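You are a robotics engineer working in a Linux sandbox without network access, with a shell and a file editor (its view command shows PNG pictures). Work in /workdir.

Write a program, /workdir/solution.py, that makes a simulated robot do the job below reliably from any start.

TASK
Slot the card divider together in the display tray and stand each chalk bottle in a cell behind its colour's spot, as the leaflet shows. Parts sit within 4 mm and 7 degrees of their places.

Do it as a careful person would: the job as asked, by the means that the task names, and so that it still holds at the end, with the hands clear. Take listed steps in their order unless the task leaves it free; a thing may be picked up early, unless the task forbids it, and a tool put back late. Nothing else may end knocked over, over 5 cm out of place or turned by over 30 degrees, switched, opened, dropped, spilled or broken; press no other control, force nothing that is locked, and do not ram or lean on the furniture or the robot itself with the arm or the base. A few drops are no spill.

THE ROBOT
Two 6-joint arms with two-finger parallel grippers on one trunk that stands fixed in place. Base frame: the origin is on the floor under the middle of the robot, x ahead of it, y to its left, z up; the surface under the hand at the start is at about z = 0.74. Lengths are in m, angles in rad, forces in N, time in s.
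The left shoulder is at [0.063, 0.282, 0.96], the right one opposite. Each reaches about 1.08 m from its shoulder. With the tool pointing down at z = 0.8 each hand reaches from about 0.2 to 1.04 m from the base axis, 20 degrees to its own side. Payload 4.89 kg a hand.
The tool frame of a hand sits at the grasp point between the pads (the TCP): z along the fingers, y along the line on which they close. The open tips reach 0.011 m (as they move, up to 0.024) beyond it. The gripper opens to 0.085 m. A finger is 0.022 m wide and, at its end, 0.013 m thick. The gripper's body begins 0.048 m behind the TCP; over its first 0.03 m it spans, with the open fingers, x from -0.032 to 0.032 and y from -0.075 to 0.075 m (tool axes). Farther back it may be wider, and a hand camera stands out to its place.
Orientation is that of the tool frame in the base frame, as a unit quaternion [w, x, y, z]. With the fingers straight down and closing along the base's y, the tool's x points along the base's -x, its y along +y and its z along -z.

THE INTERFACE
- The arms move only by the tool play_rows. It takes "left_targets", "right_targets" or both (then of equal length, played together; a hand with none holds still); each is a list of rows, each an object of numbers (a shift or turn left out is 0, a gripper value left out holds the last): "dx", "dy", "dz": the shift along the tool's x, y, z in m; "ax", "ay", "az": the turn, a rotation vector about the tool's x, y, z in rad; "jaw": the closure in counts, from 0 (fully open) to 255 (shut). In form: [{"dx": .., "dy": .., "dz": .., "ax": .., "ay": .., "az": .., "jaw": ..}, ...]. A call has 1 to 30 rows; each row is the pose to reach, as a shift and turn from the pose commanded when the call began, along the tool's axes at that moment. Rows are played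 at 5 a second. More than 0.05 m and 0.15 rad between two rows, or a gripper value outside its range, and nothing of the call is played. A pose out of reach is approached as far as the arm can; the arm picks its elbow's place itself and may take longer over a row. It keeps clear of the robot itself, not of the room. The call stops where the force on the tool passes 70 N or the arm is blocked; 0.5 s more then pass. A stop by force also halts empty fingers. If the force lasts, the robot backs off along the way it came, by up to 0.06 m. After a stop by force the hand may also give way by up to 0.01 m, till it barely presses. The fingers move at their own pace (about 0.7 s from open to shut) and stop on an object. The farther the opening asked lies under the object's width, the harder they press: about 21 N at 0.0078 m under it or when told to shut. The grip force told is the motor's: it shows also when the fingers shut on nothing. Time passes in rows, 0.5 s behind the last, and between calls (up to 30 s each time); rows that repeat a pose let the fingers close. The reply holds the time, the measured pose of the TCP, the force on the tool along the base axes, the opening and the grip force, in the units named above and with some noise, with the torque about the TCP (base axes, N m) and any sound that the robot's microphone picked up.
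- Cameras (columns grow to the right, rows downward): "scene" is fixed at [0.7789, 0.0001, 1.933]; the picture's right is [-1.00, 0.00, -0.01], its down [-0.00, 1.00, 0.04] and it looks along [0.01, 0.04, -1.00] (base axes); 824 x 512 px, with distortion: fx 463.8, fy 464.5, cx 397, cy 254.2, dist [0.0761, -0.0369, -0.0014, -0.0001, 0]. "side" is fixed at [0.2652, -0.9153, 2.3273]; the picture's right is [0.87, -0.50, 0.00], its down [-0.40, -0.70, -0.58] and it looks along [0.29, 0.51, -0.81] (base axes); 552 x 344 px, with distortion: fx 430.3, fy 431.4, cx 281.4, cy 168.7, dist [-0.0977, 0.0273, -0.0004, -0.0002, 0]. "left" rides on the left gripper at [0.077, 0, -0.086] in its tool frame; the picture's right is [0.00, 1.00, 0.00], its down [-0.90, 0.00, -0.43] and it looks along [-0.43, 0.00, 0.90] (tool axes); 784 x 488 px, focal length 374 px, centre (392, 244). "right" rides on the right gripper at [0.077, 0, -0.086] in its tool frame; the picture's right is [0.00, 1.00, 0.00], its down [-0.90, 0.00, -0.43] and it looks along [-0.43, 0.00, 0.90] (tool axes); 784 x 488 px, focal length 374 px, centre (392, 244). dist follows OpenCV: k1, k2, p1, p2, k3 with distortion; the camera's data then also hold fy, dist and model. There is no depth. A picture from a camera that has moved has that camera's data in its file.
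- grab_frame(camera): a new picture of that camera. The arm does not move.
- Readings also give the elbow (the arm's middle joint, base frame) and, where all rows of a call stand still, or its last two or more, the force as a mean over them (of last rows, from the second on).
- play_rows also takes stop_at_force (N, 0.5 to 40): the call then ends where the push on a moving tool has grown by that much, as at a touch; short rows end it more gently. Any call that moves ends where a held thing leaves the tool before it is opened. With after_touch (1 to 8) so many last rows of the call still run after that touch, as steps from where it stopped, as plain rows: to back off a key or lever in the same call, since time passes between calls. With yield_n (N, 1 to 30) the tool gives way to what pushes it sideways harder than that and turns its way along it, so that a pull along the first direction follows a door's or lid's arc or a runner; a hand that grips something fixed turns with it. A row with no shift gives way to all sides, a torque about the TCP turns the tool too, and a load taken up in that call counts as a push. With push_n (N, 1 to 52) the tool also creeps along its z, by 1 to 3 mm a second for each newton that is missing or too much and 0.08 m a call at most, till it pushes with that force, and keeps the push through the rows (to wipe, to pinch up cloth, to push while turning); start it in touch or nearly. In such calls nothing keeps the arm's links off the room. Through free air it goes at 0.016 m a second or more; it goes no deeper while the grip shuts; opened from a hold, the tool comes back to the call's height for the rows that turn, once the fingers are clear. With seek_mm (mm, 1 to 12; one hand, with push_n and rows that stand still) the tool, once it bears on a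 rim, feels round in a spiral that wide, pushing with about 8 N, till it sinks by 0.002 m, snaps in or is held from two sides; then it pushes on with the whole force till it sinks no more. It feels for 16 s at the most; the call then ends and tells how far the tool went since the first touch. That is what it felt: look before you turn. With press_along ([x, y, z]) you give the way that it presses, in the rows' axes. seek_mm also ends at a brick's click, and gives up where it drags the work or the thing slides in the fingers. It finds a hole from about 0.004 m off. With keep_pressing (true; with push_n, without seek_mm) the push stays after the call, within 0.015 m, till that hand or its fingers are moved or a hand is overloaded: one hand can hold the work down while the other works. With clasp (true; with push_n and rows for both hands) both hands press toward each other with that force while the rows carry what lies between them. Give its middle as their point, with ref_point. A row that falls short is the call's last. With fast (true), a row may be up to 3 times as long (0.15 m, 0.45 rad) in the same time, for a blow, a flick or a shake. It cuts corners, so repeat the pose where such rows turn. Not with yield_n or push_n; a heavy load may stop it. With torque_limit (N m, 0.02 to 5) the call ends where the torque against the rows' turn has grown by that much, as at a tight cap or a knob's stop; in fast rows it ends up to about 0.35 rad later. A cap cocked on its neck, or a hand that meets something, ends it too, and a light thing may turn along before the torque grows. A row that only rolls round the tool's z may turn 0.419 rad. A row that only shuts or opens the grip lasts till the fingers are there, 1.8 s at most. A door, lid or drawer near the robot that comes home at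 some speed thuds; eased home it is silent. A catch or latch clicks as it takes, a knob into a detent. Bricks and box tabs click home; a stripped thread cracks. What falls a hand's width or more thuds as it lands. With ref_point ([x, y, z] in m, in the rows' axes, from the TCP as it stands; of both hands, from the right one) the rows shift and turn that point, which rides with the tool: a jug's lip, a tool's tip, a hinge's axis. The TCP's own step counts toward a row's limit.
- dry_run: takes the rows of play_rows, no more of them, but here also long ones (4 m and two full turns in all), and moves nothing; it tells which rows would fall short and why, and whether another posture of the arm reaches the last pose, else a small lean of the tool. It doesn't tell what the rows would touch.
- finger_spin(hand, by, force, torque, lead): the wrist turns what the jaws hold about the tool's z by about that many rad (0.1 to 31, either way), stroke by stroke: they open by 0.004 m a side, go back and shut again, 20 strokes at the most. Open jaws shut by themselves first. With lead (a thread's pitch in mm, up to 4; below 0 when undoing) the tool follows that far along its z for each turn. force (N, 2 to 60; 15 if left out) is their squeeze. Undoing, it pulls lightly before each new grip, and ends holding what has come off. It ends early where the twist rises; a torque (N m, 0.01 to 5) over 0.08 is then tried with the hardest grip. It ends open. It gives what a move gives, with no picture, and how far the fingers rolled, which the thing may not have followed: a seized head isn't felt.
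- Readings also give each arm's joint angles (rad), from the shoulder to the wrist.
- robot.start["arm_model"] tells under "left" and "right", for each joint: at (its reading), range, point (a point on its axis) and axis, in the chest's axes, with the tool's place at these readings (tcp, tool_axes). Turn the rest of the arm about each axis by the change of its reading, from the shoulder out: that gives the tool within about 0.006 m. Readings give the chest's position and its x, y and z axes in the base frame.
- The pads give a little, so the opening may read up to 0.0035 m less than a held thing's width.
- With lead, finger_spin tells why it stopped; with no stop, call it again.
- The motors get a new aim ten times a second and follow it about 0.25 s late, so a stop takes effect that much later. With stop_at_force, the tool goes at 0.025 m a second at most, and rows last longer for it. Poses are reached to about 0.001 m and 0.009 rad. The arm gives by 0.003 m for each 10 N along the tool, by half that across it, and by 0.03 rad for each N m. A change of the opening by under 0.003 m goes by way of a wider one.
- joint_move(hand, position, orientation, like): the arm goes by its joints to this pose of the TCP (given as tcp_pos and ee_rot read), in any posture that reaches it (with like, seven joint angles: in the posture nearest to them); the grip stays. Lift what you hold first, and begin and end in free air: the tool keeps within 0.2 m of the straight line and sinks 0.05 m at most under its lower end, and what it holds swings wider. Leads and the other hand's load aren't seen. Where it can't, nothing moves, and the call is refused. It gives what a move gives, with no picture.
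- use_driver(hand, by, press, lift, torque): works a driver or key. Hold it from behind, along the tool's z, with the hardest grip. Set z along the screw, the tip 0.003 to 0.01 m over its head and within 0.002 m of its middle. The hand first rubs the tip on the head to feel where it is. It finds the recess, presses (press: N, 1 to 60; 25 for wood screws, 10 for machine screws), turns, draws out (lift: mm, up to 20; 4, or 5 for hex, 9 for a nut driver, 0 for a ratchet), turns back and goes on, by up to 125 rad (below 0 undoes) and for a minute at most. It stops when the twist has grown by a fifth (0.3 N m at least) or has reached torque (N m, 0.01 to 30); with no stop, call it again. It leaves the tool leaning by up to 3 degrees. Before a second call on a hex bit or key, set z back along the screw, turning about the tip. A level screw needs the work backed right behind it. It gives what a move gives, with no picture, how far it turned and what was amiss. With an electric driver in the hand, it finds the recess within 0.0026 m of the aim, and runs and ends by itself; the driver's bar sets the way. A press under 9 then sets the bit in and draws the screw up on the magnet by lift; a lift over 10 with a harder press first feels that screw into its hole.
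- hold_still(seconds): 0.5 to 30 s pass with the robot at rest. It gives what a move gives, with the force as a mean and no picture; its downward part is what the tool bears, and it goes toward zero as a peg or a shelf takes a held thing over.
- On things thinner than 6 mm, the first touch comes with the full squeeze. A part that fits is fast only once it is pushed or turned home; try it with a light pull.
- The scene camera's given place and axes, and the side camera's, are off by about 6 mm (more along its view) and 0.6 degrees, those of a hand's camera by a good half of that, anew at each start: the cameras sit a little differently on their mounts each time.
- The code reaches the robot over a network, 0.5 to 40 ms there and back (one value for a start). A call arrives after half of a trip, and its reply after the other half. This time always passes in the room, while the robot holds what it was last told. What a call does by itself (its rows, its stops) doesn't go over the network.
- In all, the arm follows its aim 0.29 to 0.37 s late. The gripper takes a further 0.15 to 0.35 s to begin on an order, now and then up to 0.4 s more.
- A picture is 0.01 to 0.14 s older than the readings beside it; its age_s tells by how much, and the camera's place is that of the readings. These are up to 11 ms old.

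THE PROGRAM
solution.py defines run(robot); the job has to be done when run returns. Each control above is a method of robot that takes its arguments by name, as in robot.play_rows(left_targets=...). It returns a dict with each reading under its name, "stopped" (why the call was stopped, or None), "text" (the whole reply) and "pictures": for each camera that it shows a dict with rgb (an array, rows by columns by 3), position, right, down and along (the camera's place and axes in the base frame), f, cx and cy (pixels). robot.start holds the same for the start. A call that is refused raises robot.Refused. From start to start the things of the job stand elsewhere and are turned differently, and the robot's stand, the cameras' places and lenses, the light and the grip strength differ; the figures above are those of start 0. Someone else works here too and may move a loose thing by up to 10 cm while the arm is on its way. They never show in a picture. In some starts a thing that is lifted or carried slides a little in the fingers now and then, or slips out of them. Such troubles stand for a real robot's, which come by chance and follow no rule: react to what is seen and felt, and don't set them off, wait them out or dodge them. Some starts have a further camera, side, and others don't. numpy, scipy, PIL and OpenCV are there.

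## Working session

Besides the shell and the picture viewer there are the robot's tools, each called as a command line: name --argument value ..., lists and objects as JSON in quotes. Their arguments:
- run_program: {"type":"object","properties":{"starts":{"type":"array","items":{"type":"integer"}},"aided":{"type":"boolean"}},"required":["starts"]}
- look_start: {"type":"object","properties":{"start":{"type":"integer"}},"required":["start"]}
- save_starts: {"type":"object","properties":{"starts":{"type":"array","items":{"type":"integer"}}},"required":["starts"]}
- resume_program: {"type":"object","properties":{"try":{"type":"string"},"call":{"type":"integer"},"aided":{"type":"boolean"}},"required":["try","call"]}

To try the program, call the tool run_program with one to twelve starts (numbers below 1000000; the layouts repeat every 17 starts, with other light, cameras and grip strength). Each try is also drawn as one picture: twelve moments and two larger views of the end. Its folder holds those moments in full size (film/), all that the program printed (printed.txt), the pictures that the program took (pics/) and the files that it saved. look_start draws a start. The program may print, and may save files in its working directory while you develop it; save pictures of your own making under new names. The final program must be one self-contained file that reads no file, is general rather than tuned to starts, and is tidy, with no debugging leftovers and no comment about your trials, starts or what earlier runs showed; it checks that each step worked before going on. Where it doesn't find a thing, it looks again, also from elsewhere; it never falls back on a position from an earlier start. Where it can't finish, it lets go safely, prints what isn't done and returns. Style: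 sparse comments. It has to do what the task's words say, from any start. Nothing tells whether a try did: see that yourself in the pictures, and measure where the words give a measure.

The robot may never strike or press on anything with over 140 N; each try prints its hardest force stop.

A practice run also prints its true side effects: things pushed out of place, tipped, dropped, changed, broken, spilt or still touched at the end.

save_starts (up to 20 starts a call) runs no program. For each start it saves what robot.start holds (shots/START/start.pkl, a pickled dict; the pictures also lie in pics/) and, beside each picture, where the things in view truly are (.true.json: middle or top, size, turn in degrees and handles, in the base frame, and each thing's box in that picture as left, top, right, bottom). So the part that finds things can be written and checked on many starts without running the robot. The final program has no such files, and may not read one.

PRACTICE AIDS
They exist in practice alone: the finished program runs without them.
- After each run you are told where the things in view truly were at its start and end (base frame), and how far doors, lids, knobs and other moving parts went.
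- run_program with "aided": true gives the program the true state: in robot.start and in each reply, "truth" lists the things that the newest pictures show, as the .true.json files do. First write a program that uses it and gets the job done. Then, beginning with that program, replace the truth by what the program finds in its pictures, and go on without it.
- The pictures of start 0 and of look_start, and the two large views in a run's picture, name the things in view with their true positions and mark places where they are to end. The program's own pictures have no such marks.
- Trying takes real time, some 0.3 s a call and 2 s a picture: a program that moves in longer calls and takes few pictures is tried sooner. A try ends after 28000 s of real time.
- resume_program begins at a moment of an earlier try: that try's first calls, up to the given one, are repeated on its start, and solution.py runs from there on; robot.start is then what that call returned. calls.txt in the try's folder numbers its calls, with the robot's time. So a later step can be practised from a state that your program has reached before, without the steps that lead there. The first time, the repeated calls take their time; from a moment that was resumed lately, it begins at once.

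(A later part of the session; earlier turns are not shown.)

```bash
cd /workdir; cat src/g_hand.py; sed -n 1,260p src/h_job.py
```

```text
class Trouble(Exception):
    """Something that stops the job."""


class Lost(Exception):
    """The thing in work is out of the fingers and has to be sought near this place."""

    def __init__(self, place):
        super().__init__("something slipped out of the fingers")
        self.place = place


class Hand:
    """One arm. Rows count from the commanded pose, which a Kalman filter tracks as the aim."""

    SCATTER = np.diag([0.0006] * 3 + [0.0025] * 3) ** 2

    def __init__(self, robot, side, readings):
        self.robot, self.side, self.readings = robot, side, readings
        self.sign = 1 if side == "left" else -1
        self.shoulder = np.array([0.06, 0.42 * self.sign, 0.96])
        self.mount, self.skews, self.casts = None, [], []
        self.holding, self.source, self.misses = False, None, []
        self.reset_aim()

    @property
    def tcp(self):
        return np.array(self.readings[self.side + "_tcp_pos"], float)

    @property
    def axes(self):
        return Rotation.from_quat(np.roll(self.readings[self.side + "_ee_rot"], -1)).as_matrix()

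    @property
    def width(self):
        return self.readings[self.side + "_grip_width"]

    def bearing(self, p):
        """The heading of the arm's plane when its wrist is over p."""
        v = p - self.shoulder
        return heading(v) + self.sign * np.degrees(np.arcsin(min(1.0, 0.134 / np.hypot(v[0], v[1]))))

    def slack(self, tcp, axes):
        """How much farther the arm could stretch in this pose; -1 where its wrist can't turn so."""
        wrist = tcp - 0.242 * axes[:, 2]
        out = flat(self.bearing(wrist))
        link = np.cross(axes[:, 2], np.cross(UP, out))
        if np.linalg.norm(link) < 0.5 or -axes[:, 0] @ unit(link) < np.cos(np.radians(168)):
            return -1.0
        v = wrist - 0.1 * unit(link) - self.shoulder
        return 0.816 - np.hypot(v @ out, v[2])

    def reaches(self, tcp, axes, spare):
        swing = wrap(tool_angles(axes)[0] - self.bearing(tcp))
        return axes[2, 2] < -0.3 and abs(swing) < 155 and self.slack(tcp, axes) > spare

    def has_missed(self, tcp, axes):
        return any(np.linalg.norm(tcp - p) < 0.015 and np.sum(axes * a) > 2.9 for p, a in self.misses)

    def strain(self, point, axes, width, things, lift):
        """A cost for gripping the point so: for being near the end of the reach and for crowding things."""
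        tcp = tcp_for(point, axes)
        slack = min(self.slack(tcp, axes), self.slack(tcp + lift * UP, axes) + 0.005)
        return 8000 * max(0.0, 0.015 - slack) + 3000 * max(0.0, 0.008 - hand_room(tcp, axes, (width,), things))

    def best_turn(self, point, lean, width, things, lift, swings=range(-90, 91, 15)):
        """The least strain at this lean, and the tool's axes for it."""
        def option(swing):
            axes = tool(self.bearing(point) + swing, lean)
            return 0.1 * abs(swing) + self.strain(point, axes, width, things, lift), axes

        return min(map(option, swings), key=first)

    def drawn_in(self, tcp, axes):
        for _ in range(40):
            if -1 < self.slack(tcp, axes) < 0.006:
                tcp = tcp - 0.004 * flat(self.bearing(tcp))
        return tcp

    def reset_aim(self):
        self.aim, self.aim_axes, self.doubt = self.tcp, self.axes, self.SCATTER.copy()

    def _shift_aim(self, tcp, axes):
        shift, angle = tcp - self.aim, np.linalg.norm(rotvec(axes @ self.aim_axes.T))
        carry = np.eye(6)
        carry[:3, 3:] = np.cross(np.eye(3), shift).T
        way = np.linalg.norm(shift) + 0.2 * angle
        self.doubt = carry @ self.doubt @ carry.T + np.diag([0.001 * way] * 3 + [0.002 * way] * 3) ** 2
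        self.aim, self.aim_axes = tcp, axes

    def _correct_aim(self):
        gain = self.doubt @ np.linalg.inv(self.doubt + self.SCATTER)
        change = gain @ np.concatenate([self.tcp - self.aim, rotvec(self.axes @ self.aim_axes.T)])
        self.aim, self.aim_axes = self.aim + change[:3], rot(change[3:]) @ self.aim_axes
        self.doubt = self.doubt - gain @ self.doubt

    def _in_steps(self, poses):
        """The poses, with more between them where a step is too long for a row."""
        steps = [(self.aim, self.aim_axes)]
        for tcp, axes in poses:
            start, before = steps[-1]
            spin = rotvec(axes @ before.T)
            count = 1 + int(max(np.linalg.norm(tcp - start) / 0.045, np.linalg.norm(spin) / 0.145))
            steps += [(start + s * (tcp - start), rot(s * spin) @ before) for s in np.arange(1, count + 1) / count]
        return steps[1:]

    def _play(self, poses, jaw=None, touch=None, push=None):
        """Plays up to 30 poses; tells whether they were played out without a touch."""
        rows = []
        for tcp, axes in poses:
            values = np.concatenate([(tcp - self.aim) @ self.aim_axes, rotvec(self.aim_axes.T @ axes)])
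            rows.append(dict(zip(("dx", "dy", "dz", "ax", "ay", "az"), values.tolist())))
            if jaw is not None:
                rows[-1]["jaw"] = float(np.clip(255 * (1 - jaw / 0.0855), 0, 255))
        options = {"stop_at_force": touch} if touch else {}
        if push:
            options.update(push_n=push, press_along=(-UP @ self.aim_axes).tolist())
        reply = self.robot.play_rows(**{self.side + "_targets": rows}, **options)
        self.readings.update(reply)
        stopped = reply["stopped"] or ""
        touched = "as much as was asked" in stopped
        short = np.linalg.norm(self.tcp - poses[-1][0]) > (0.003 if "out of reach" in reply["text"] else 0.01)
        if touched:
            way = unit(poses[-1][0] - self.aim)
            self._shift_aim(self.aim + way * ((self.tcp - self.aim) @ way), self.aim_axes)
            self.doubt[:3, :3] += np.outer(way, way) * 0.001 ** 2
        elif stopped or push or short:
            self.reset_aim()
        else:
            self._shift_aim(*poses[-1])
        if self.holding and ("left the tool" in stopped or self.width < 0.001):
            self.holding = False
            raise Lost(self.tcp)
        if "left the tool" in stopped:
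            return self._play(self._in_steps(poses[-1:] * 2)[:30], jaw, touch, push)
        if stopped and not touched:
            raise Trouble(f"the {self.side} arm was stopped: {stopped}")
        return not stopped

    def go(self, tcp, axes=None, jaw=None, step=0.03, rest=2, touch=None):
        """Moves along a line; with touch (N), tells whether it got there without meeting anything."""
        start, axes = self.aim, self.aim_axes if axes is None else axes
        ends = [tool_angles(self.aim_axes), tool_angles(axes)]
        for angles, p in zip(ends, (start, tcp)):
            angles[0] = self.bearing(p) + wrap(angles[0] - self.bearing(p))
        length = max(np.linalg.norm(tcp - start) / step, np.abs(ends[1] - ends[0]).sum() / 7.5, 0.5)
        if touch is None:
            shares = np.linspace(0, 1, int(np.ceil(1.5 * length)) + 1)[1:-1]
            shares = shares ** 2 * (3 - 2 * shares)
        else:
            shares = np.linspace(0, 1, int(np.ceil(length)) + 1)[1:-1]
        poses = [(start + s * (tcp - start), tool(*(ends[0] + s * (ends[1] - ends[0])))) for s in shares]
        poses = [(self.drawn_in(*pose), pose[1]) for pose in poses] + [(tcp, axes)] * (1 + rest)
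        while poses:
            poses = self._in_steps(poses)
            if not self._play(poses[:30], jaw, touch):
                return False
            poses = poses[30:]
        if rest and length > 1 and np.linalg.norm(self.readings[self.side + "_force"]) < 3:
            self._correct_aim()
        return True

    def travel(self, tcp, axes, jaw=None, level=0.92):
        """Goes up to the level, across and down."""
        if self.aim[2] < level - 0.005:
            self.go(self.drawn_in(at_height(self.aim, level), self.aim_axes), rest=0)
        if tcp[2] < level - 0.005:
            self.go(self.drawn_in(at_height(tcp, level), axes), axes, jaw, rest=0)
        self.go(tcp, axes, jaw)

    def rise(self, by, step=0.02):
        self.go(self.drawn_in(self.aim + by * UP, self.aim_axes), step=step, rest=0)

    def back_off(self, by):
        self.go(self.aim - by * self.aim_axes[:, 2], step=0.015, rest=0)

    def follow(self, points, push=None):
        self._play([(point, self.aim_axes) for point in points], push=push)

    def slide(self, shift, rows, push):
        """Moves sideways; with push (N), the fingertips keep to what is under them."""
        self.follow(self.aim + np.outer(np.linspace(-4 / (rows - 5), 1, rows).clip(0), shift), push)

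    def park(self):
        self.travel(np.array([0.62, 0.45 * self.sign, 1.04]), tool(), level=0.98)

    def settle(self, tcp, direction):
        """Trims the pose along a direction; small turns find a finer step than the joints' own."""
        axes = self.aim_axes
        for tilt in (0, 1, -1, 2, -2, 0):
            miss = (tcp - self.tcp) @ direction
            if abs(miss) < 0.0004:
                break
            self.go(self.aim + 0.7 * miss * direction, rot(0.002 * tilt * direction) @ axes, rest=1)

    def set_jaw(self, width):
        self.holding = False
        self._play([(self.aim, self.aim_axes)] * 2, width)

    def grip(self, least, most):
        """Shuts the fingers and tells whether they hold something of such a width."""
        self.set_jaw(0.0)
        self.holding, self.source = least < self.width < most, (self.aim, self.aim_axes)
        return self.holding

    def release(self):
        self.set_jaw(min(self.width + 0.011, 0.085))

    def put_back(self):
        """Sets the held thing down where it was taken, or under that place."""
        tcp, axes = self.source
        self.travel(self.drawn_in(tcp + 0.08 * UP, axes), axes, level=CARRY)
        self.go(at_height(tcp, tcp[2] - 0.01 if tcp[2] < 0.9 else TABLE), step=0.004, touch=4)
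        self.release()
        self.rise(0.07)

    def look(self):
        # The camera's given axes are finer than the tool's reading, but are skewed against it.
        picture = self.robot.grab_frame(camera=self.side)["pictures"][self.side]
        axes = camera_axes(picture).T @ LENS_AXES
        self.skews.append(rotvec(self.axes @ axes.T))
        view = View(picture, self.tcp, rot(np.mean(self.skews, axis=0)) @ axes, self.width, self.mount, self.casts)
        self.casts.append(view.cast)
        return view

    def look_at(self, target, distance, yaw=0.0, lean=0.0):
        """A view with the target clear of the fingers; the tool leans outwards where the arm is too short."""
        for extra in range(0, 49, 6):
            axes = rot(np.cross(flat(self.bearing(target)), UP) * np.radians(extra)) @ tool(yaw, lean)
            tcp = target - axes @ (LENS + distance * np.array([-0.25, 0.0, 0.968]))
            if self.slack(tcp, axes) > 0.015:
                break
        self.travel(self.drawn_in(at_height(tcp, max(tcp[2], 0.885)), axes), axes, 0.085)
        return self.look()


class Job:
    def __init__(self, robot):
        readings = dict(robot.start)
        self.left, self.right = Hand(robot, "left", readings), Hand(robot, "right", readings)
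        self.tray = self.spots = self.block = self.emptied = None
        self.grooves, self.strays, self.slotted, self.divider = [0, 1, 2, 3], [], [], {}
        self.steadying, self.fumbles = False, 0
        self.bottles, self.cells, self.trimmed = [], {}, set()

    def do(self):
        self.left.park()
        self.measure_tray()
        self.set_long_strip()
        for slot in (1, 0, -1):
            self.set_short_strip(slot)
        self.true_up_divider()
        self.left.park()
        for _ in range(5):
            self.fill_cells()
            if self.check_cells():
                return
        raise Trouble("not all bottles stand in the middle of their cells")

    def undone(self):
        strips = [f"{4 - len(self.slotted)} of the 4 strips"] if len(self.slotted) < 4 else []
        return strips + ([f"{8 - len(self.cells)} of the 8 bottles"] if len(self.cells) < 8 else [])

    def clear_hands(self):
        for hand in (self.left, self.right):
            try:
                if hand.holding and np.linalg.norm(hand.aim - hand.source[0]) > 0.01:
                    hand.put_back()
                elif hand.holding or hand.aim[2] < 0.88:
                    hand.release()
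                hand.park()
            except (Trouble, Lost, hand.robot.Refused):
                print(f"The {hand.side} hand could not be taken clear.")

    def strips(self):
        standing = [self.block.strip(groove) for groove in self.grooves]
        return standing + [self.seat(slot) for slot in self.slotted] + self.strays

    def things(self, but=None):
        """Points on all that is known to be on the table."""
        boxes = [skin(thing.corners()) for thing in self.strips() + [self.block]]
        bottles = [bottle.skin() for bottle in self.bottles + list(self.cells.values()) if bottle is not but]
        return np.concatenate([self.tray.skin()] + boxes + bottles)

    def feel_down(self, hand, tcp, enough, nudges, force=5):
        """Lowers the tool to tcp, and tries beside it (mm) while it meets something more than enough above."""
        for nudge in nudges:
            goal = tcp + self.tray.axes @ [*nudge, 0] / 1000
            if np.any(nudge):
                hand.go(at_height(goal, hand.aim[2] + 0.004), step=0.003, rest=1)
            if hand.go(goal, step=0.004, touch=force) or hand.tcp[2] < tcp[2] + enough:
                return True
        return False

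    # The tray

    def measure_tray(self):
        for target in ((0.8, -0.1), (0.8, 0.08), (0.8, -0.28), (0.95, -0.05), (0.65, -0.05)):
            tray = find_tray(self.right.look_at(np.array([*target, RIM]), 0.34))
            if tray:
                break
        else:
            raise Trouble("the tray was not found")
        groups = []
        for hand in (self.right, self.left):
            views = []
            for extra in (0.0, 0.04):
                poses = ((0, 12, 0.22, 0.08), (0, 12, 0.22, -0.08), (70 * hand.sign, -10, 0.26, 0),
                         (-60 * hand.sign, -10, 0.26, 0), (-115 * hand.sign, -15, 0.26, 0))
                views += [hand.look_at(tray.point(0, aside), distance + extra, yaw, lean)
                          for yaw, lean, distance, aside in poses]
                fitted = calibrate(tray, [views])
                if fitted:
                    break
            else:
                raise Trouble(f"the {hand.side} camera could not be matched to the tray")
            tray = fitted
            groups.append(views)
            hand.park()
        self.tray = calibrate(tray, groups) or tray
        self.right.mount, self.left.mount = (views[0].mount for views in groups)
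        self.spots = read_spots(self.tray, sum(groups, []))
        if not self.spots:
            self.spots = read_spots(self.tray, [self.left.look_at(self.tray.point(-0.055, 0, -0.03), 0.24, 0, 35)])
        if not self.spots:
            raise Trouble("the colour spots could not be read")

    # The divider

    def seat(self, slot):
        """The place of the short strip in a slot (1, 0, -1 from the left), or of the long strip (None)."""
        top = self.tray.point(0, (slot or 0) * PITCH, STRIP_HEIGHT - TRAY_DEPTH)
        return Strip(LONG, top, turn(self.tray.yaw - 90)) if slot is None else Strip(SHORT, top, self.tray.axes)

    def search_block(self):
        for target in ((0.82, 0.3), (0.8, 0.48), (0.9, 0.15), (0.7, 0.2), (0.97, 0.4)):
            view = self.left.look_at(np.array([*target, TABLE]), 0.42)
            self.block = find_block(view, self.grooves, self.strays, self.tray)
            if self.block:
                return
        raise Trouble("the block with the strips was not found")

    def block_unmoved(self, view, leeway):
        before, self.block = self.block, find_block(view, self.grooves, self.strays, self.tray, self.block)
        return self.block and np.abs(self.block.corners() - before.corners()).max() < leeway

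    def strip_grasp(self, point, yaws, seat, leans):
        """The tool's pose for pinching an upright strip there that also suits its seat."""
        def cost(angles):
            axes, later = tool(*angles), tool(seat.yaw, angles[1])
            tcp = tcp_for(point, axes)
            slack = min(self.left.slack(tcp, axes), self.left.slack(tcp + 0.1 * UP, axes),
                        self.left.slack(tcp_for(seat.top + 0.09 * UP, later), later))
            return angles[1] + 3 * abs(angles[2]) + 20000 * max(0.0, 0.011 - slack)

        axes = tool(*min(itertools.product(yaws, leans, (0, -3, 3, -6, 6, -9, 9)), key=cost))
        return tcp_for(point, axes), axes

    def poise(self, tcp, axes, above=0.06):
        self.left.travel(self.left.drawn_in(tcp + above * UP, axes), axes, 0.032)

    def pinch(self, strip, tcp, seat):
        """Comes down on an upright strip and grips it; gives the tool's pose that would put it in its seat."""
        hand = self.left
        if hand.go(tcp, step=0.006, touch=5):
            yaw, lean, _ = tool_angles(hand.axes)
            offset = (strip.top - hand.tcp) @ hand.axes * [1, 0, 1]
            later = tool(seat.yaw, lean - strip.pitch * np.cos(np.radians(yaw - strip.yaw)))
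            if hand.grip(*CARD_WIDTHS):
                self.fumbles = 0
                return seat.top - later @ offset, later
        hand.set_jaw(0.03)
        hand.rise(0.06)
        return None

    def choices(self, strays):
        """The grooves whose strips can be pinched beside these fallen ones, each with the depth; deepest first."""
        points = np.concatenate([np.zeros((0, 3))] + [skin(stray.corners(), 0.004) for stray in strays])
        axes = tool(self.block.yaw - 90)
        tcps = {(groove, bite): tcp_for(self.block.strip(groove).point(0, 0, -bite), axes)
                for bite in (STRIP_BITE, 0.006, 0.001, -0.003) for groove in self.grooves}
        return [choice for choice, tcp in tcps.items() if hand_room(tcp, axes, (0.032, CARD), points) > 0.001]

    def take_strip(self, seat, leans):
        """Grips the next strip in the block; a further try looks at it from elsewhere."""
        hand = self.left
        for swing, above in ((0, 0.06), (0, 0.075), (-12, 0.09), (12, 0.06), (-12, 0.075), (12, 0.09)):
            if not self.block:
                self.search_block()
            if not self.choices(self.strays):
                break
            groove, bite = self.choices(self.strays)[0]
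            face = hand.look_at(self.block.strip(groove).top, 0.15 if groove else 0.19, self.block.yaw + swing, 5)
            if not self.block_unmoved(face, 0.02):
                continue
            usual = self.block.strip(groove)
            strip = fit_strip(usual, [face], [0.006, 0.006, 0.001, 2, 1], (26, 14, 8, 4, 3))
            if not strip:
                self.block = None
                continue
            # A strip that leans in its groove is gripped over the groove, so that the fingers right it.
            aside = (strip.top - usual.top) @ usual.axes[:, 1]
            point = strip.point(0, np.clip(aside, -0.0015, 0.0015) - aside, -bite)
            tcp, axes = self.strip_grasp(point, (strip.yaw, strip.yaw + 180), seat, leans)
            self.poise(tcp, axes, above)
            edge_on = hand.look()
            if not self.block_unmoved(edge_on, 0.006):
                continue
            strip = fit_strip(strip, [face, edge_on], [0.002, 0.002, 0.001, 1, 2], (6, 4, 3)) or strip
            pose = self.pinch(strip, tcp, seat)
            if pose:
                self.grooves.remove(groove)
                self.emptied = strip
                return pose
            if groove:
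                self.grooves.sort(key=lambda other: other == groove)
        raise Trouble("no strip could be taken from the block")

    def carry_strip(self, seat, leans, lower):
        """Takes a strip to its seat and lowers it there; one that slips away or jams is sought and taken anew."""
        left, place = self.left, None
        for _ in range(14):
            if place is None and self.strays and not self.choices(self.strays):
                place = self.strays.pop().middle
            stray = place is not None and self.search_strip(seat, place)
            if stray and seat.length == SHORT and stray.within(seat):
                left.travel(seat.top + 0.1 * UP, self.steepest(seat.top, seat.yaw))
                return
            try:
                pose = self.take_stray(stray, seat, leans) if stray else self.take_strip(seat, leans)
                if pose:
                    tcp, axes = pose
                    left.rise(0.1 if left.aim[2] < 0.9 else 0.01)
                    left.travel(tcp + self.tray.axes @ [0, 0.07, 0.1], axes, level=0.915)
                    left.go(tcp + 0.1 * UP)
                    if lower(tcp):
                        return
                    left.put_back()
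                place = None if stray in self.strays else left.tcp
            except Lost as lost:
                place = lost.place
                left.rise(0.04)
                if not self.steadying:
                    self.right.park()
        raise Trouble("a strip could not be brought to its place")

    def set_long_strip(self):
        left, right, seat = self.left, self.right, self.seat(None)
        nudges = [(0, y) for y in (0, 2, -2, 4, -4, 6, -6)]
        self.carry_strip(seat, (20, 25, 30), lambda tcp: self.feel_down(left, tcp - 0.004 * UP, 0.028, nudges, 4))
        left.source = left.aim, left.aim_axes
        # It can't stand alone, so the right hand holds it until a short strip crosses it.
        axes = tool(self.tray.yaw + 90)
        tcp = tcp_for(seat.point(0.085, 0, -0.01), axes)
        right.travel(tcp + 0.07 * UP, axes, 0.022)
        if not right.go(tcp, step=0.006, touch=5):
            raise Trouble("the long strip is not where it was set down")
        right.settle(tcp, self.tray.axes[:, 0])
        right.set_jaw(0.007)
        left.set_jaw(0.016)
        if not right.grip(*CARD_WIDTHS):
            raise Trouble("the right hand missed the long strip")
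        left.rise(0.06)
        self.slotted.append(None)
        self.steadying = True

    def see_divider(self, slots, views):
        """The strips of these slots as they stand; None for one that doesn't show."""
        def clear_of_hand(points):
            return np.linalg.norm(points - self.right.tcp, axis=1) > 0.04

        spread = [0.002, 0.003, 0.002 if len(views) > 1 else 0.0005, 3, 0.5]
        for slot in slots:
            guess = self.divider.get(slot) or self.seat(slot)
            self.divider[slot] = fit_strip(guess, views, spread, (16, 8, 4, 3), clear_of_hand)
        return [self.divider[slot] for slot in slots]

    def set_short_strip(self, slot):
        left, right, seat = self.left, self.right, self.seat(slot)
        for yaw, aside in ((0, 0.03), (-25, 0.05), (20, 0.06)):
            long, = self.see_divider([None], [left.look_at(seat.point(0, aside), 0.17, yaw, 5)])
            if long:
                break
        else:
            raise Trouble("the long strip doesn't stand in the tray")
        shift = np.clip((long.point(-slot * PITCH) - seat.top) @ self.tray.axes, -0.002, 0.002)
        seat = seat.moved(shift * [0.5, 1, 0])

        def lower(tcp):
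            nudges = [(0, 0), (1.5, 0), (-1.5, 0), (0, 1.5), (0, -1.5), (3, 0), (-3, 0), (4.5, 0), (-4.5, 0)]
            if not self.feel_down(left, tcp + 0.048 * UP, 0.002, nudges):
                return False
            if self.steadying:
                right.set_jaw(0.006)
```

```bash
cd /workdir; sed -n 260,766p src/h_job.py
```

```text
                right.set_jaw(0.006)
            return self.feel_down(left, at_height(left.aim, tcp[2] + 0.028), 0.003, nudges[:7], 7)

        self.carry_strip(seat, (0, 10, 15, 20, 25, 30, 35), lower)
        left.set_jaw(0.012)
        left.rise(0.03)
        if not self.press(seat.top):
            raise Trouble("a short strip would not go down in its slot")
        self.slotted.append(slot)
        if self.steadying:
            self.steadying = False
            right.set_jaw(0.018)
            right.rise(0.06)
            right.park()

    def steepest(self, point, yaw):
        """The tool's axes that lean least for working at the point."""
        options = (tool(yaw, lean) for lean in (0, 10, 20))
        return next((axes for axes in options if self.left.slack(point + 0.07 * UP, axes) > 0.012), tool(yaw, 30))

    def press(self, point):
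        """Pushes the divider down there with the shut fingertips; tells whether it is flush."""
        hand = self.left
        hand.set_jaw(0.0)
        tcp = point - tip_reach(0) * hand.aim_axes[:, 2] + 0.011 * abs(hand.aim_axes[2, 0]) * UP
        hand.go(at_height(tcp, hand.aim[2]), rest=0)
        for force in (5, 10, 18):
            hand.go(tcp - 0.006 * UP, step=0.003, touch=force)
            flush = hand.tcp[2] < tcp[2] + 0.0015
            hand.rise(0.06 if flush else 0.004)
            if flush:
                return True
        return False

    def true_up_divider(self):
        """Measures the divider; pinches a strip that stands askew into line and presses one that stands high."""
        hand, slots, middle, felt_flush = self.left, [None, 1, 0, -1], self.seat(None).top, []
        for attempt, leeway in enumerate((0.0028, 0.0028, 0.0032, 0.0036)):
            sides = (0, 5), (-60, -5), (-130, 5)
            views = [hand.look_at(middle, 0.22, yaw + 10 * attempt, lean) for yaw, lean in sides]
            self.tray = refit_tray(self.tray, views)
            if not all(self.see_divider(slots, views)):
                continue
            faults = []
            for slot, end in itertools.product(slots, (1, -1)):
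                seat, strip = self.seat(slot), self.divider[slot]
                along = end * (seat.length / 2 - 0.024)
                _, aside, up = (strip.point(along) - seat.point(along)) @ seat.axes
                high = up > 0.0025 and (slot, end) not in felt_flush
                if high or abs(aside) > leeway or abs(wrap(strip.yaw - seat.yaw)) > 4:
                    faults.append((slot, end, seat.moved((along, 0, 0)), high))
            if not faults:
                return
            for slot, end, spot, high in faults:
                axes = self.steepest(spot.top, spot.yaw)
                tcp = tcp_for(spot.point(0, 0, -0.002), axes)
                hand.travel(tcp + 0.06 * UP, axes, 0.02)
                if hand.go(tcp, step=0.005, touch=5):
                    hand.set_jaw(0.0)
                    hand.set_jaw(0.012)
                hand.rise(0.04)
                if high and self.press(spot.top):
                    felt_flush.append((slot, end))
        raise Trouble("the divider doesn't sit true in the tray")

    # Fallen strips

    def search_strip(self, seat, place):
        """The strip that was lost at the place: back in its groove, in its seat, or anywhere around."""
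        for usual in (self.emptied, seat):
            if usual.length == seat.length and np.hypot(*(place - usual.top)[:2]) < 0.05:
                yaw = wrap(2 * (usual.yaw - 90)) / 2 if usual is self.emptied else -30 * (seat.length == SHORT)
                views = [self.left.look_at(usual.top, 0.19, yaw, lean) for lean in (0, 25)]
                strip = fit_strip(usual, views, [0.004, 0.004, 0.002, 2, 1], (16, 8, 4, 3))
                if strip and abs(strip.top[2] - usual.top[2]) < 0.004 and strip.within(usual):
                    return strip

        def pictures(target, distance):
            target = np.array([min(target[0], 0.98), max(target[1], self.right.tcp[1] + 0.17), target[2]])
            sides = (-115, 10), (-60, 20), (0, 25), (0, -15), (20 if self.steadying else 70, 15)
            return [Lines(self.left.look_at(target, distance, yaw, lean), self.tray) for yaw, lean in sides]

        block, tray, along = self.block.foot, self.tray.middle, 0.1 * flat(self.block.yaw)
        for target in (place, (block + tray) / 2, block + along, block - along, tray):
            wide = pictures(at_height(target, 0.77), 0.33)
            if seat.length == LONG and self.tray.covers(target, 0.05) and (strip := find_sunk_strip(self.tray, wide)):
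                return strip
            for guess in guess_loose_strips(seat.length, wide, self.strips())[:2]:
                closer = pictures(guess.middle, 0.17 + seat.length / 2)
                likeness, strip = fit_either_way(guess, closer)
                if likeness > 0.55:
                    return levelled(strip, likeness, closer)
        raise Trouble("a strip that slipped away was not found")

    def take_stray(self, stray, seat, leans):
        """Grips a fallen strip as one in the block is gripped, or moves it so that this can be done, or puts it off."""
        things = self.things()
        self.fumbles += 1
        slant = 0.6 * at_height(stray.point(0, 0, -STRIP_HEIGHT) - stray.top, 0)
        for bite in np.arange(STRIP_BITE, -0.004, -0.002) if stray.upright and self.fumbles < 3 else ():
            tcp, axes = self.strip_grasp(stray.top - bite * UP + slant, (stray.yaw, stray.yaw + 180), seat, leans)
            if hand_room(tcp, axes, (0.032, CARD), things) > 0.002 and np.linalg.norm(tcp - self.right.tcp) > 0.12:
                self.poise(tcp, axes)
                return self.pinch(stray, tcp, seat)
        foot = stray.point(0, 0, -STRIP_HEIGHT)
        if stray.length == LONG and self.tray.covers(foot, 0.002) and foot[2] < self.tray.floor + 0.005:
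            self.fumbles = 0
            self.left.park()
            self.prop_up(self.left if self.tray.middle[1] > 0 else self.right, stray)
            raise Lost(stray.middle)
        plan = not self.steadying and self.plan_lift(stray, things)
        if not plan or self.fumbles > 3:
            self.fumbles = 0
            if stray.length == SHORT and self.choices(self.strays + [stray]):
                self.strays.append(stray)
                return None
            if not self.steadying and self.push_stray(stray, things):
                return None
            if not plan:
                raise Trouble("a fallen strip lies where it can't be picked up")
        (tcp, axes, widths), (offer, strip, grip) = plan
        if not self.lift_stray(tcp, axes, widths):
            return None
        deeper = (self.left.source[0] - tcp) @ axes[:, 2]
        self.left.go(offer[0] + deeper * offer[1][:, 2], offer[1])
        return self.hand_over(strip, grip) and self.hand_back(strip, grip, seat, leans)

    def meeting(self):
        return self.tray.middle * [0, 1, 0] + [0.72, 0.2, 0.98]

    def plan_lift(self, stray, things):
        """How the left hand can pick the strip up, and how the right one can then take it from there."""
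        options = []
        for cost, tcp, axes, widths in loose_grips(stray.length):
            # Pads that come askew swing the strip into line with them.
            for askew in (0, 15, -15, 28, -28) if widths[1] == CARD else (0,):
                now = stray.axes @ axes @ rot([np.radians(askew), 0, 0])
                place = tcp_for(stray.point(*(tcp + PAD * axes[:, 2])), now)
                room = hand_room(place, now, widths, things) if self.left.reaches(place, now, 0.004) else 0
                if room > 0.002:
                    unease = 0.7 * abs(askew) + 40 * now[2, 2] + 30 * max(0.0, now[1, 2]) - 3000 * min(room, 0.008)
                    unease += 60 * self.left.has_missed(place, now)
                    options.append((cost + unease, (place, now, widths), (tcp, axes, widths)))
        for _, lift, grip in sorted(options, key=first):
            handover = self.plan_handover(stray.length, *grip)
            if handover:
                return lift, handover
        return None

    def plan_handover(self, length, tcp, axes, widths):
        """The left hand's pose for offering a strip so gripped, the strip there, and the right hand's grip on it."""
        for corner, corner_axes in corner_grips(length):
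            ours, theirs = axes[:, 2], corner_axes[:, 2]
            for yaw, tip in itertools.product((90, 70, 110, 50), (0, 0.3, -0.2)) if abs(ours @ theirs) < 0.72 else ():
                spin = frame(tip * flat(yaw - 90) - UP, flat(yaw)) @ frame(ours + theirs, theirs - ours).T
                strip = Strip(length, self.meeting() - spin @ (tcp + corner) / 2, spin)
                left, right = (strip.point(*tcp), spin @ axes), (strip.point(*corner), spin @ corner_axes)
                if self.left.reaches(*left, 0.03) and self.right.reaches(*right, 0.03):
                    points = np.concatenate([skin(left[0] + part @ left[1].T, 0.012) for part in hand_boxes(*widths)])
                    if hand_room(*right, (0.03, CARD), points) > 0.006:
                        return left, strip, (corner, corner_axes)
                    break
        return None

    def lift_stray(self, tcp, axes, widths):
        hand, (opening, width) = self.left, widths
        hand.travel(tcp - 0.05 * axes[:, 2], axes, opening, 0.95)
        # Across its width, a strip is only caught if the fingertips bear on what it lies on.
        if not hand.go(tcp + (0.013 if width > CARD else 0) * axes[:, 2], step=0.003, touch=3) and width == CARD:
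            hand.back_off(0.002)
        if hand.grip(*((CARD_WIDTHS[0], 0.012) if width == CARD else (width - 0.006, width + 0.004))):
            self.fumbles = 0
            hand.rise(CARRY - hand.aim[2])
            return True
        hand.misses.append((tcp, axes))
        hand.set_jaw(opening)
        hand.back_off(0.05)
        return False

    def hand_over(self, strip, grip):
        """The right hand takes the offered strip by a corner."""
        left, right = self.left, self.right
        sides = (30, 30), (70, 45), (105, 25)
        pictures = [Lines(right.look_at(self.meeting(), 0.27, yaw, lean), self.tray) for yaw, lean in sides]
        likeness, seen = fit_loose_strip(strip, pictures, (8, 4, 1.5))
        for guess in (seen, strip) if likeness > 0.4 else (strip, seen):
            tcp, axes = guess.point(*grip[0]), guess.axes @ grip[1]
            right.go(tcp - 0.1 * axes[:, 2], axes, 0.03, rest=0)
            right.go(tcp - 0.04 * axes[:, 2])
            if right.go(tcp, step=0.005, touch=4) and right.grip(*CARD_WIDTHS):
                left.release()
                left.back_off(0.09)
                left.park()
                return True
            right.set_jaw(0.03)
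            right.back_off(0.09)
        right.park()
        left.put_back()
        return False

    def hand_back(self, strip, grip, seat, leans):
        """The right hand holds the strip upright by its corner, and the left one pinches it."""
        left, right = self.left, self.right
        upright = Strip(strip.length, self.meeting(), turn(75 - heading(grip[1][:, 2])))
        for _ in range(4):
            right.go(upright.point(*grip[0]), upright.axes @ grip[1])
            axes = right.axes @ grip[1].T
            strip = Strip(strip.length, right.tcp - axes @ grip[0], axes)
            pictures = [Lines(left.look_at(strip.middle, 0.27, *side), self.tray) for side in ((-30, 40), (-60, 35))]
            likeness, strip = fit_loose_strip(strip, pictures, (10, 4, 1.5), (1, 0, 1, 0, 1, 0))
            if likeness > 0.4:
                grip = (right.tcp - strip.top) @ strip.axes, strip.axes.T @ right.axes
            if likeness > 0.4 and abs(strip.pitch) < 3:
                yaw = strip.yaw + 180 * (strip.axes[1, 0] > 0)
                tcp, axes = self.strip_grasp(strip.point(0, 0, -STRIP_BITE), [yaw], seat, leans)
                self.poise(tcp, axes)
                pose = self.pinch(strip, tcp, seat)
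                if pose:
                    right.release()
                    right.back_off(0.07)
                    right.park()
                    return pose
        left.park()
        right.put_back()
        raise Lost(right.tcp)

    def plan_pushes(self, stray, things):
        """Ways to shove the strip to the open table, each as a point on an edge and the shift; best first."""
        body, options = skin(stray.corners(), 0.012), []
        solid, footprint = cKDTree(things), cKDTree(things[:, :2])
        half = stray.axes.T * np.array([[stray.length], [CARD], [STRIP_HEIGHT]]) / 2
        for (out, along), side, askew, way in itertools.product((half[[0, 2]], half[[2, 0]]), (1, -1), (0, 30, -30),
                                                                (0.03, 0.05, 0.08, 0.12, 0.17)):
            shift = way * flat(heading(-side * out) + askew)
            gaps = [solid.query(body + s * shift + 0.008 * UP)[0].min() for s in np.linspace(0, 1, 9)]
            if min(gaps) > min(0.005, gaps[0] - 0.002) and self.tray.has_table_at(body + shift):
                room = np.minimum(footprint.query((body + shift)[:, :2])[0], 0.03)
                far = max(0.0, stray.middle[0] + shift[0] - 0.88)
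                cost = 0.1 * way + 0.3 * far + 0.0003 * abs(askew) - room.min() - room.mean()
                options += [(cost + 0.03 * abs(off), stray.middle + side * out + off * along, shift)
                            for off in (0, 0.5, -0.5)]
        return [option[1:] for option in sorted(options, key=first)]

    def push_stray(self, stray, things):
        hand, around = self.left, np.concatenate([things, skin(stray.corners())])
        for edge, shift in self.plan_pushes(stray, things):
            start = edge - 0.02 * unit(shift)
            outwards = np.cross(flat(hand.bearing(start)), UP)
            for level, lean, spin in itertools.product((0, JIG_PLATE, BLOCK[2]), (0, 15, 30), (0, 180, 90, 270)):
                axes = rot(np.radians(lean) * outwards) @ tool(heading(shift) + spin)
                tip = at_height(start, TABLE + level + 0.003 + 0.013 * np.sin(np.radians(lean)))
                tcp = tip - tip_reach(0) * axes[:, 2]
                path = np.linspace(tcp, tcp + shift + 0.008 * unit(shift), 9)
                clear = (hand.reaches(p, axes, 0.004) and hand_room(p, axes, (0.0,), things) > 0.002 for p in path)
                if TABLE + level < edge[2] and hand_room(tcp, axes, (0.0,), around) > 0.002 and all(clear):
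                    hand.travel(hand.drawn_in(tcp + 0.06 * UP, axes), axes, 0.0)
                    hovering = hand.go(tcp - 0.0045 * UP, step=0.003, touch=3)
                    hand.slide(path[-1] - tcp, 30, None if hovering and level == BLOCK[2] else 2)
                    hand.rise(0.05)
                    return True
        return False

    def prop_up(self, hand, strip):
        """Takes the long strip that has gone over in the tray a step towards leaning steeply on a wall."""
        foot, lying = strip.point(0, 0, -STRIP_HEIGHT), strip.axes[2, 2] < 0.45
        way = self.tray.axes[:, 0] * np.sign((strip.top - foot) @ self.tray.axes[:, 0]) * (-1 if lying else 1)
        middle = self.tray.point(0, 0, -TRAY_DEPTH)
        corner = middle + TRAY_HALF[0] * way
        gap = (corner - foot) @ way
        if lying and gap > 0.005:
            # Quick strokes with one corner of the fingers drag it along best.
            axes = tool(self.tray.yaw, 8, 8)
            start = middle - 0.016 * way - tip_reach(0) * axes[:, 2]
            hand.travel(start + 0.04 * UP, axes, 0.0)
            for _ in range(1 + int(gap / 0.015)):
                hand.go(start + 0.014 * UP, step=0.01)
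                if not hand.go(start, step=0.003, touch=3):
                    hand.slide(0.032 * way, 15, 4)
                hand.rise(0.008)
            return
        axes = rot(np.radians(8 if lying else -5) * np.cross(UP, way)) @ tool(self.tray.yaw)
        corner -= tip_reach(0) * axes[:, 2] + 0.011 * unit(np.cross(np.cross(axes[:, 2], way), axes[:, 2]))
        start = corner - (gap + lying * STRIP_HEIGHT + 0.005) * way
        hand.travel(hand.drawn_in(start - 0.08 * axes[:, 2], axes), axes, 0.0)
        hand.go(start - 0.004 * UP, step=0.003, touch=3)
        if not lying:
            hand.go(corner - 0.011 * way + 0.003 * UP, step=0.002, touch=4)
        elif not hand.go(corner - (STRIP_HEIGHT - 0.008) * way, step=0.002, touch=5):
            # Squeezed into the corner, the strip clings to the finger with its free edge and swings up with it.
            radius, angles = (corner - hand.tcp) @ way - 0.002, np.radians(np.arange(-2.5, 46, 2.5).clip(0))
            hand.follow(corner + radius * (np.outer(np.sin(angles), UP) - np.outer(np.cos(angles), way)))
            for short, force in ((0.02, 25), (0.015, 25), (0.003, 3)):
                hand.go(corner - short * way + 0.045 * UP, step=0.002, touch=force)
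        hand.go(hand.aim - 0.025 * way, step=0.005, rest=0)

    # The bottles

    def survey_bottles(self, wide):
        """Finds the bottles that stand or lie on the table; if wide, also farther off, in the tray or against it."""
        targets = [(0.72, -0.22), (0.72, -0.48), (0.93, -0.48), (0.93, -0.22)]
        if wide:
            targets += [(0.9, 0), (0.82, 0.17), (0.65, 0.15), (0.62, -0.08), (0.6, -0.35), (0.75, -0.68), (1.02, -0.35)]
        views = [self.right.look_at(np.array([x, y, TABLE + 0.07]), 0.38, 0, 30 * max(0.0, x - 0.72))
                 for x, y in targets]
        placed = list(self.cells.values())
        self.bottles = find_bottles(views, placed, functools.partial(bottle_on_table, self.tray))
        if wide:
            self.bottles += find_bottles(views, placed + self.bottles, bottle_anywhere)

    def cap_grasp(self, bottle, foot):
        """The tool's axes for taking the bottle by its cap and for standing it on foot."""
        things = self.things(bottle)
        plans = [(lean, self.right.best_turn(bottle.point(CAP_BITE), lean, 0.048, things, 0.14),
                  self.right.best_turn(foot + CAP_BITE * UP, lean, 0.038, things, 0.12))
                 for lean in (0, 10, 15, 20, 25, 30, 35, 40)]
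        _, taking, setting = min(plans, key=lambda plan: plan[0] + plan[1][0] + plan[2][0])
        return taking[1], setting[1]

    def take_bottle(self, bottle, foot):
        """Grips the bottle if it is still about there; gives the tool's pose that would stand it on foot."""
        hand = self.right
        for _ in range(3):
            axes, later = self.cap_grasp(bottle, foot)
            hand.travel(hand.drawn_in(tcp_for(bottle.point(CAP_BITE), axes) + 0.06 * UP, axes), axes, 0.085, 0.93)
            if self.tray.covers(bottle.foot):
                break
            view = hand.look()
            seen = refit_bottle(bottle, [view])
            if min(seen.shares([view]), default=0) < 0.85:
                return None
            moved, bottle.foot = np.linalg.norm(seen.foot - bottle.foot), seen.foot
            if moved < 0.01:
                break
        tcp = tcp_for(bottle.point(CAP_BITE), axes)
        hand.go(tcp + 0.045 * UP, jaw=0.04 if self.tray.covers(bottle.foot) else 0.048)
        if hand.go(tcp, step=0.006, touch=4):
            offset = (bottle.foot - hand.tcp) @ hand.axes * [1, 0, 1]
            if hand.grip(0.022, 0.031):
                return foot - later @ offset, later
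        hand.set_jaw(0.044)
        return None

    def cell_floor(self, row, column):
        """The middle of a cell between the walls and the strips as they stand."""
        middle = self.tray.cell(row, column)
        for slot in (None, 2 - column, 1 - column):
            if slot in self.divider:
                strip, seat = self.divider[slot], self.seat(slot)
                along, across = (middle - seat.top) @ seat.axes[:, 0], seat.axes[:, 1]
                middle = middle + 0.4 * ((strip.point(along) - seat.point(along)) @ across) * across
        return middle

    def inspect_cell(self, cell, view):
        """Notes the bottle that stands in the cell; tells whether there is one."""
        middle = self.tray.cell(*cell)
        self.cells.pop(cell, None)
        bottle = bottle_in_cell(Bottle(self.spots[cell[1]], middle), [view])
        if bottle and np.linalg.norm(bottle.foot - middle) < 0.012:
            self.cells[cell] = bottle
        return cell in self.cells

    def filled(self, cell):
        """Whether a bottle stands in the cell's middle; less is asked once its place has been trimmed."""
        leeway = 0.0028 if cell in self.trimmed else 0.0018
        return cell in self.cells and np.linalg.norm(self.cells[cell].foot - self.tray.cell(*cell)) < leeway

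    def carry_bottle(self, bottle, tcp, axes):
        """Lowers the held bottle to the tool's pose and lets go; if it won't go in, sets it back."""
        hand = self.right
        if bottle in self.bottles:
            self.bottles.remove(bottle)
            hand.rise(CARRY - hand.aim[2], 0.025)
            hand.go(hand.drawn_in(at_height(tcp, CARRY), axes), axes)
            hand.go(tcp + 0.1 * UP)
        else:
            hand.go(tcp + 0.005 * UP, axes, step=0.002)
        nudges = [(0, 0)] + [r * flat(yaw)[:2] for r in (2.5, 5) for yaw in (0, 180, 90, 270)]
        if not self.feel_down(hand, tcp - 0.005 * UP, 0.035, nudges, 4):
            hand.put_back()
            return False
        hand.release()
        hand.rise(0.04)
        hand.go(hand.drawn_in(tcp + 0.075 * UP, axes), jaw=0.06)
        return True

    def stand_in_cell(self, bottle, cell):
        """One try at it, from the table or from elsewhere in the cell."""
        hand, foot = self.right, self.cell_floor(*cell)
        if cell in self.cells:
            self.trimmed.add(cell)
        with contextlib.suppress(Lost):
            pose = self.take_bottle(bottle, foot)
            if pose and self.carry_bottle(bottle, *pose) and self.inspect_cell(cell, hand.look()):
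                return
        self.bottles = []
        self.inspect_cell(cell, hand.look_at(foot + 0.1 * UP, 0.18))

    def fill_cells(self):
        """Works on the cells till each is filled or has had its share of tries."""
        tries = dict.fromkeys(CELLS, 0)
        while todo := [cell for cell in CELLS if not self.filled(cell) and tries[cell] < 10]:
            cell, bottle = self.next_bottle(todo, tries)
            tries[cell] += 1
            if bottle.standing:
                self.stand_in_cell(bottle, cell)
            else:
                self.right_bottle(bottle)
        if not all(map(self.filled, CELLS)):
            raise Trouble("a bottle could not be brought to its cell")

    def next_bottle(self, todo, tries):
        """The cell to work on and the bottle for it; looks about while not all bottles are accounted for."""
        def options():
            pairs = [(cell, self.cells[cell]) for cell in todo if cell in self.cells]
            return pairs or [(cell, b) for cell in todo for b in self.bottles if b.paint == self.spots[cell[1]]]

        # What blocks the tray goes first; a fallen bottle waits till there is more room around it.
        def rank(option):
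            cell, bottle = option
            in_tray = self.tray.covers(bottle.point(0.055))
            return tries[cell] // 3, not in_tray, not bottle.standing, cell[0], bottle.foot[0]

        if not options():
            self.survey_bottles(wide=False)
            if len(self.bottles) + len(self.cells) < len(CELLS):
                self.survey_bottles(wide=True)
        if not options():
            self.survey_bottles(wide=True)
        if not options():
            raise Trouble(f"no {self.spots[todo[0][1]]} bottle was found")
        return min(options(), key=rank)

    def plan_regrip(self, bottle, things):
        """At what height and lean against its axis to grip a fallen bottle, and the tool's axes; or None."""
        hand, plans = self.right, []
        heights = (BODY_BITE, CAP_BITE) if bottle.axis[2] > 0.5 else (BODY_BITE, HEEL_BITE)
        for height, lean, side, spin in itertools.product(heights, (0, 20, 35, 40, 45, 50, 70, 90, 105, 120, 135, 145),
                                                          (1, -1), range(0, 360, 10)):
            point, axes = bottle.point(height), bottle.axes @ tool(spin, side * lean)
            if axes[2, 2] < -0.5 and abs(axes[2, 1]) < 0.55 and (height == CAP_BITE or lean >= 35):
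                cost = hand.strain(point, axes, opening_for(height), things, 0.1) + 25 * abs(axes[2, 1]) + lean / 3
                cost += 25 * (lean > 50) + 15 * (height == HEEL_BITE)
                cost += 40 * hand.has_missed(tcp_for(point, axes), axes)
                plans.append((cost, height, side * lean, axes))
        cost, *plan = min(plans, key=first)
        return plan if cost < 110 else None

    def plan_setdown(self, height, lean, things):
        """The tool's pose that stands a bottle so gripped on a free place, or else lays it there."""
        if abs(lean) <= 50:
            level, room, swings = height, 0.09, range(-150, 151, 15)
        else:
            level, room, swings = BODY, 0.13, (90, 135, -135, -90) if lean > 0 else (90, 45, -45, -90)
            lean -= 90 * np.sign(lean)
        options, footprint = [], cKDTree(things[:, :2])
        for x, y in itertools.product((-0.07, 0.0, 0.07), np.arange(-0.51, -0.2, 0.07)):
            goal = at_height(self.tray.point(x, y), TABLE + level)
            strain, axes = self.right.best_turn(goal, lean, opening_for(height), things, 0.1, swings)
            crowding = max(0.0, room - footprint.query(goal[:2])[0])
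            options.append((strain + 1500 * crowding + 200 * np.hypot(x, y + 0.3), goal, axes))
        _, goal, axes = min(options, key=first)
        return tcp_for(goal, axes), axes

    def right_bottle(self, bottle):
        """Stands a fallen bottle up on a free place, or first lays it there so that the arm can."""
        hand = self.right
        self.bottles.remove(bottle)
        things, self.bottles = self.things(), []
        swings = (0, -30) if bottle.lying else (0, -70, 70)
        views = [hand.look_at(bottle.point(0.055), 0.24, hand.bearing(bottle.foot) + swing) for swing in swings]
        bottle = refit_bottle(bottle, views)
        plan = bottle.shows(views) and self.plan_regrip(bottle, things)
        if not plan:
            return
        height, lean, axes = plan
        goal, later = self.plan_setdown(height, lean, things)
        tcp, opening = tcp_for(bottle.point(height), axes), opening_for(height)
        hand.travel(hand.drawn_in(tcp + 0.08 * UP, axes), axes, opening, 0.97)
        with contextlib.suppress(Lost):
            if not hand.go(tcp, step=0.005, touch=4):
                hand.rise(0.001)
            if hand.aim[2] < tcp[2] + 0.012 and hand.grip(opening - 0.026, opening - 0.014):
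                goal = goal + later @ axes.T @ (hand.aim - tcp)
                hand.travel(goal + 0.03 * UP, later, level=0.895 + max(height, CAP[1][0] - height))
                hand.go(goal - 0.012 * UP, step=0.003, touch=3)
            else:
                hand.misses.append((tcp, axes))
            hand.set_jaw(opening + 0.002)
            hand.go(hand.aim - 0.05 * hand.aim_axes[:, 2] + 0.02 * UP, step=0.015, rest=0)

    def check_cells(self):
        for column in range(4):
            target = (self.tray.cell(0, column) + self.tray.cell(1, column)) / 2 + 0.1 * UP
            view = self.right.look_at(target, 0.17, 0, -10)
            for row in (0, 1):
                self.inspect_cell((row, column), view)
        return all(map(self.filled, CELLS))


def run(robot):
    job = Job(robot)
    try:
        job.do()
        print("The divider is built and all bottles stand in their cells.")
    except Exception as trouble:
        print(f"Not finished: {trouble}. Still to place: {' and '.join(job.undone()) or 'nothing'}.")
    job.clear_hands()
```

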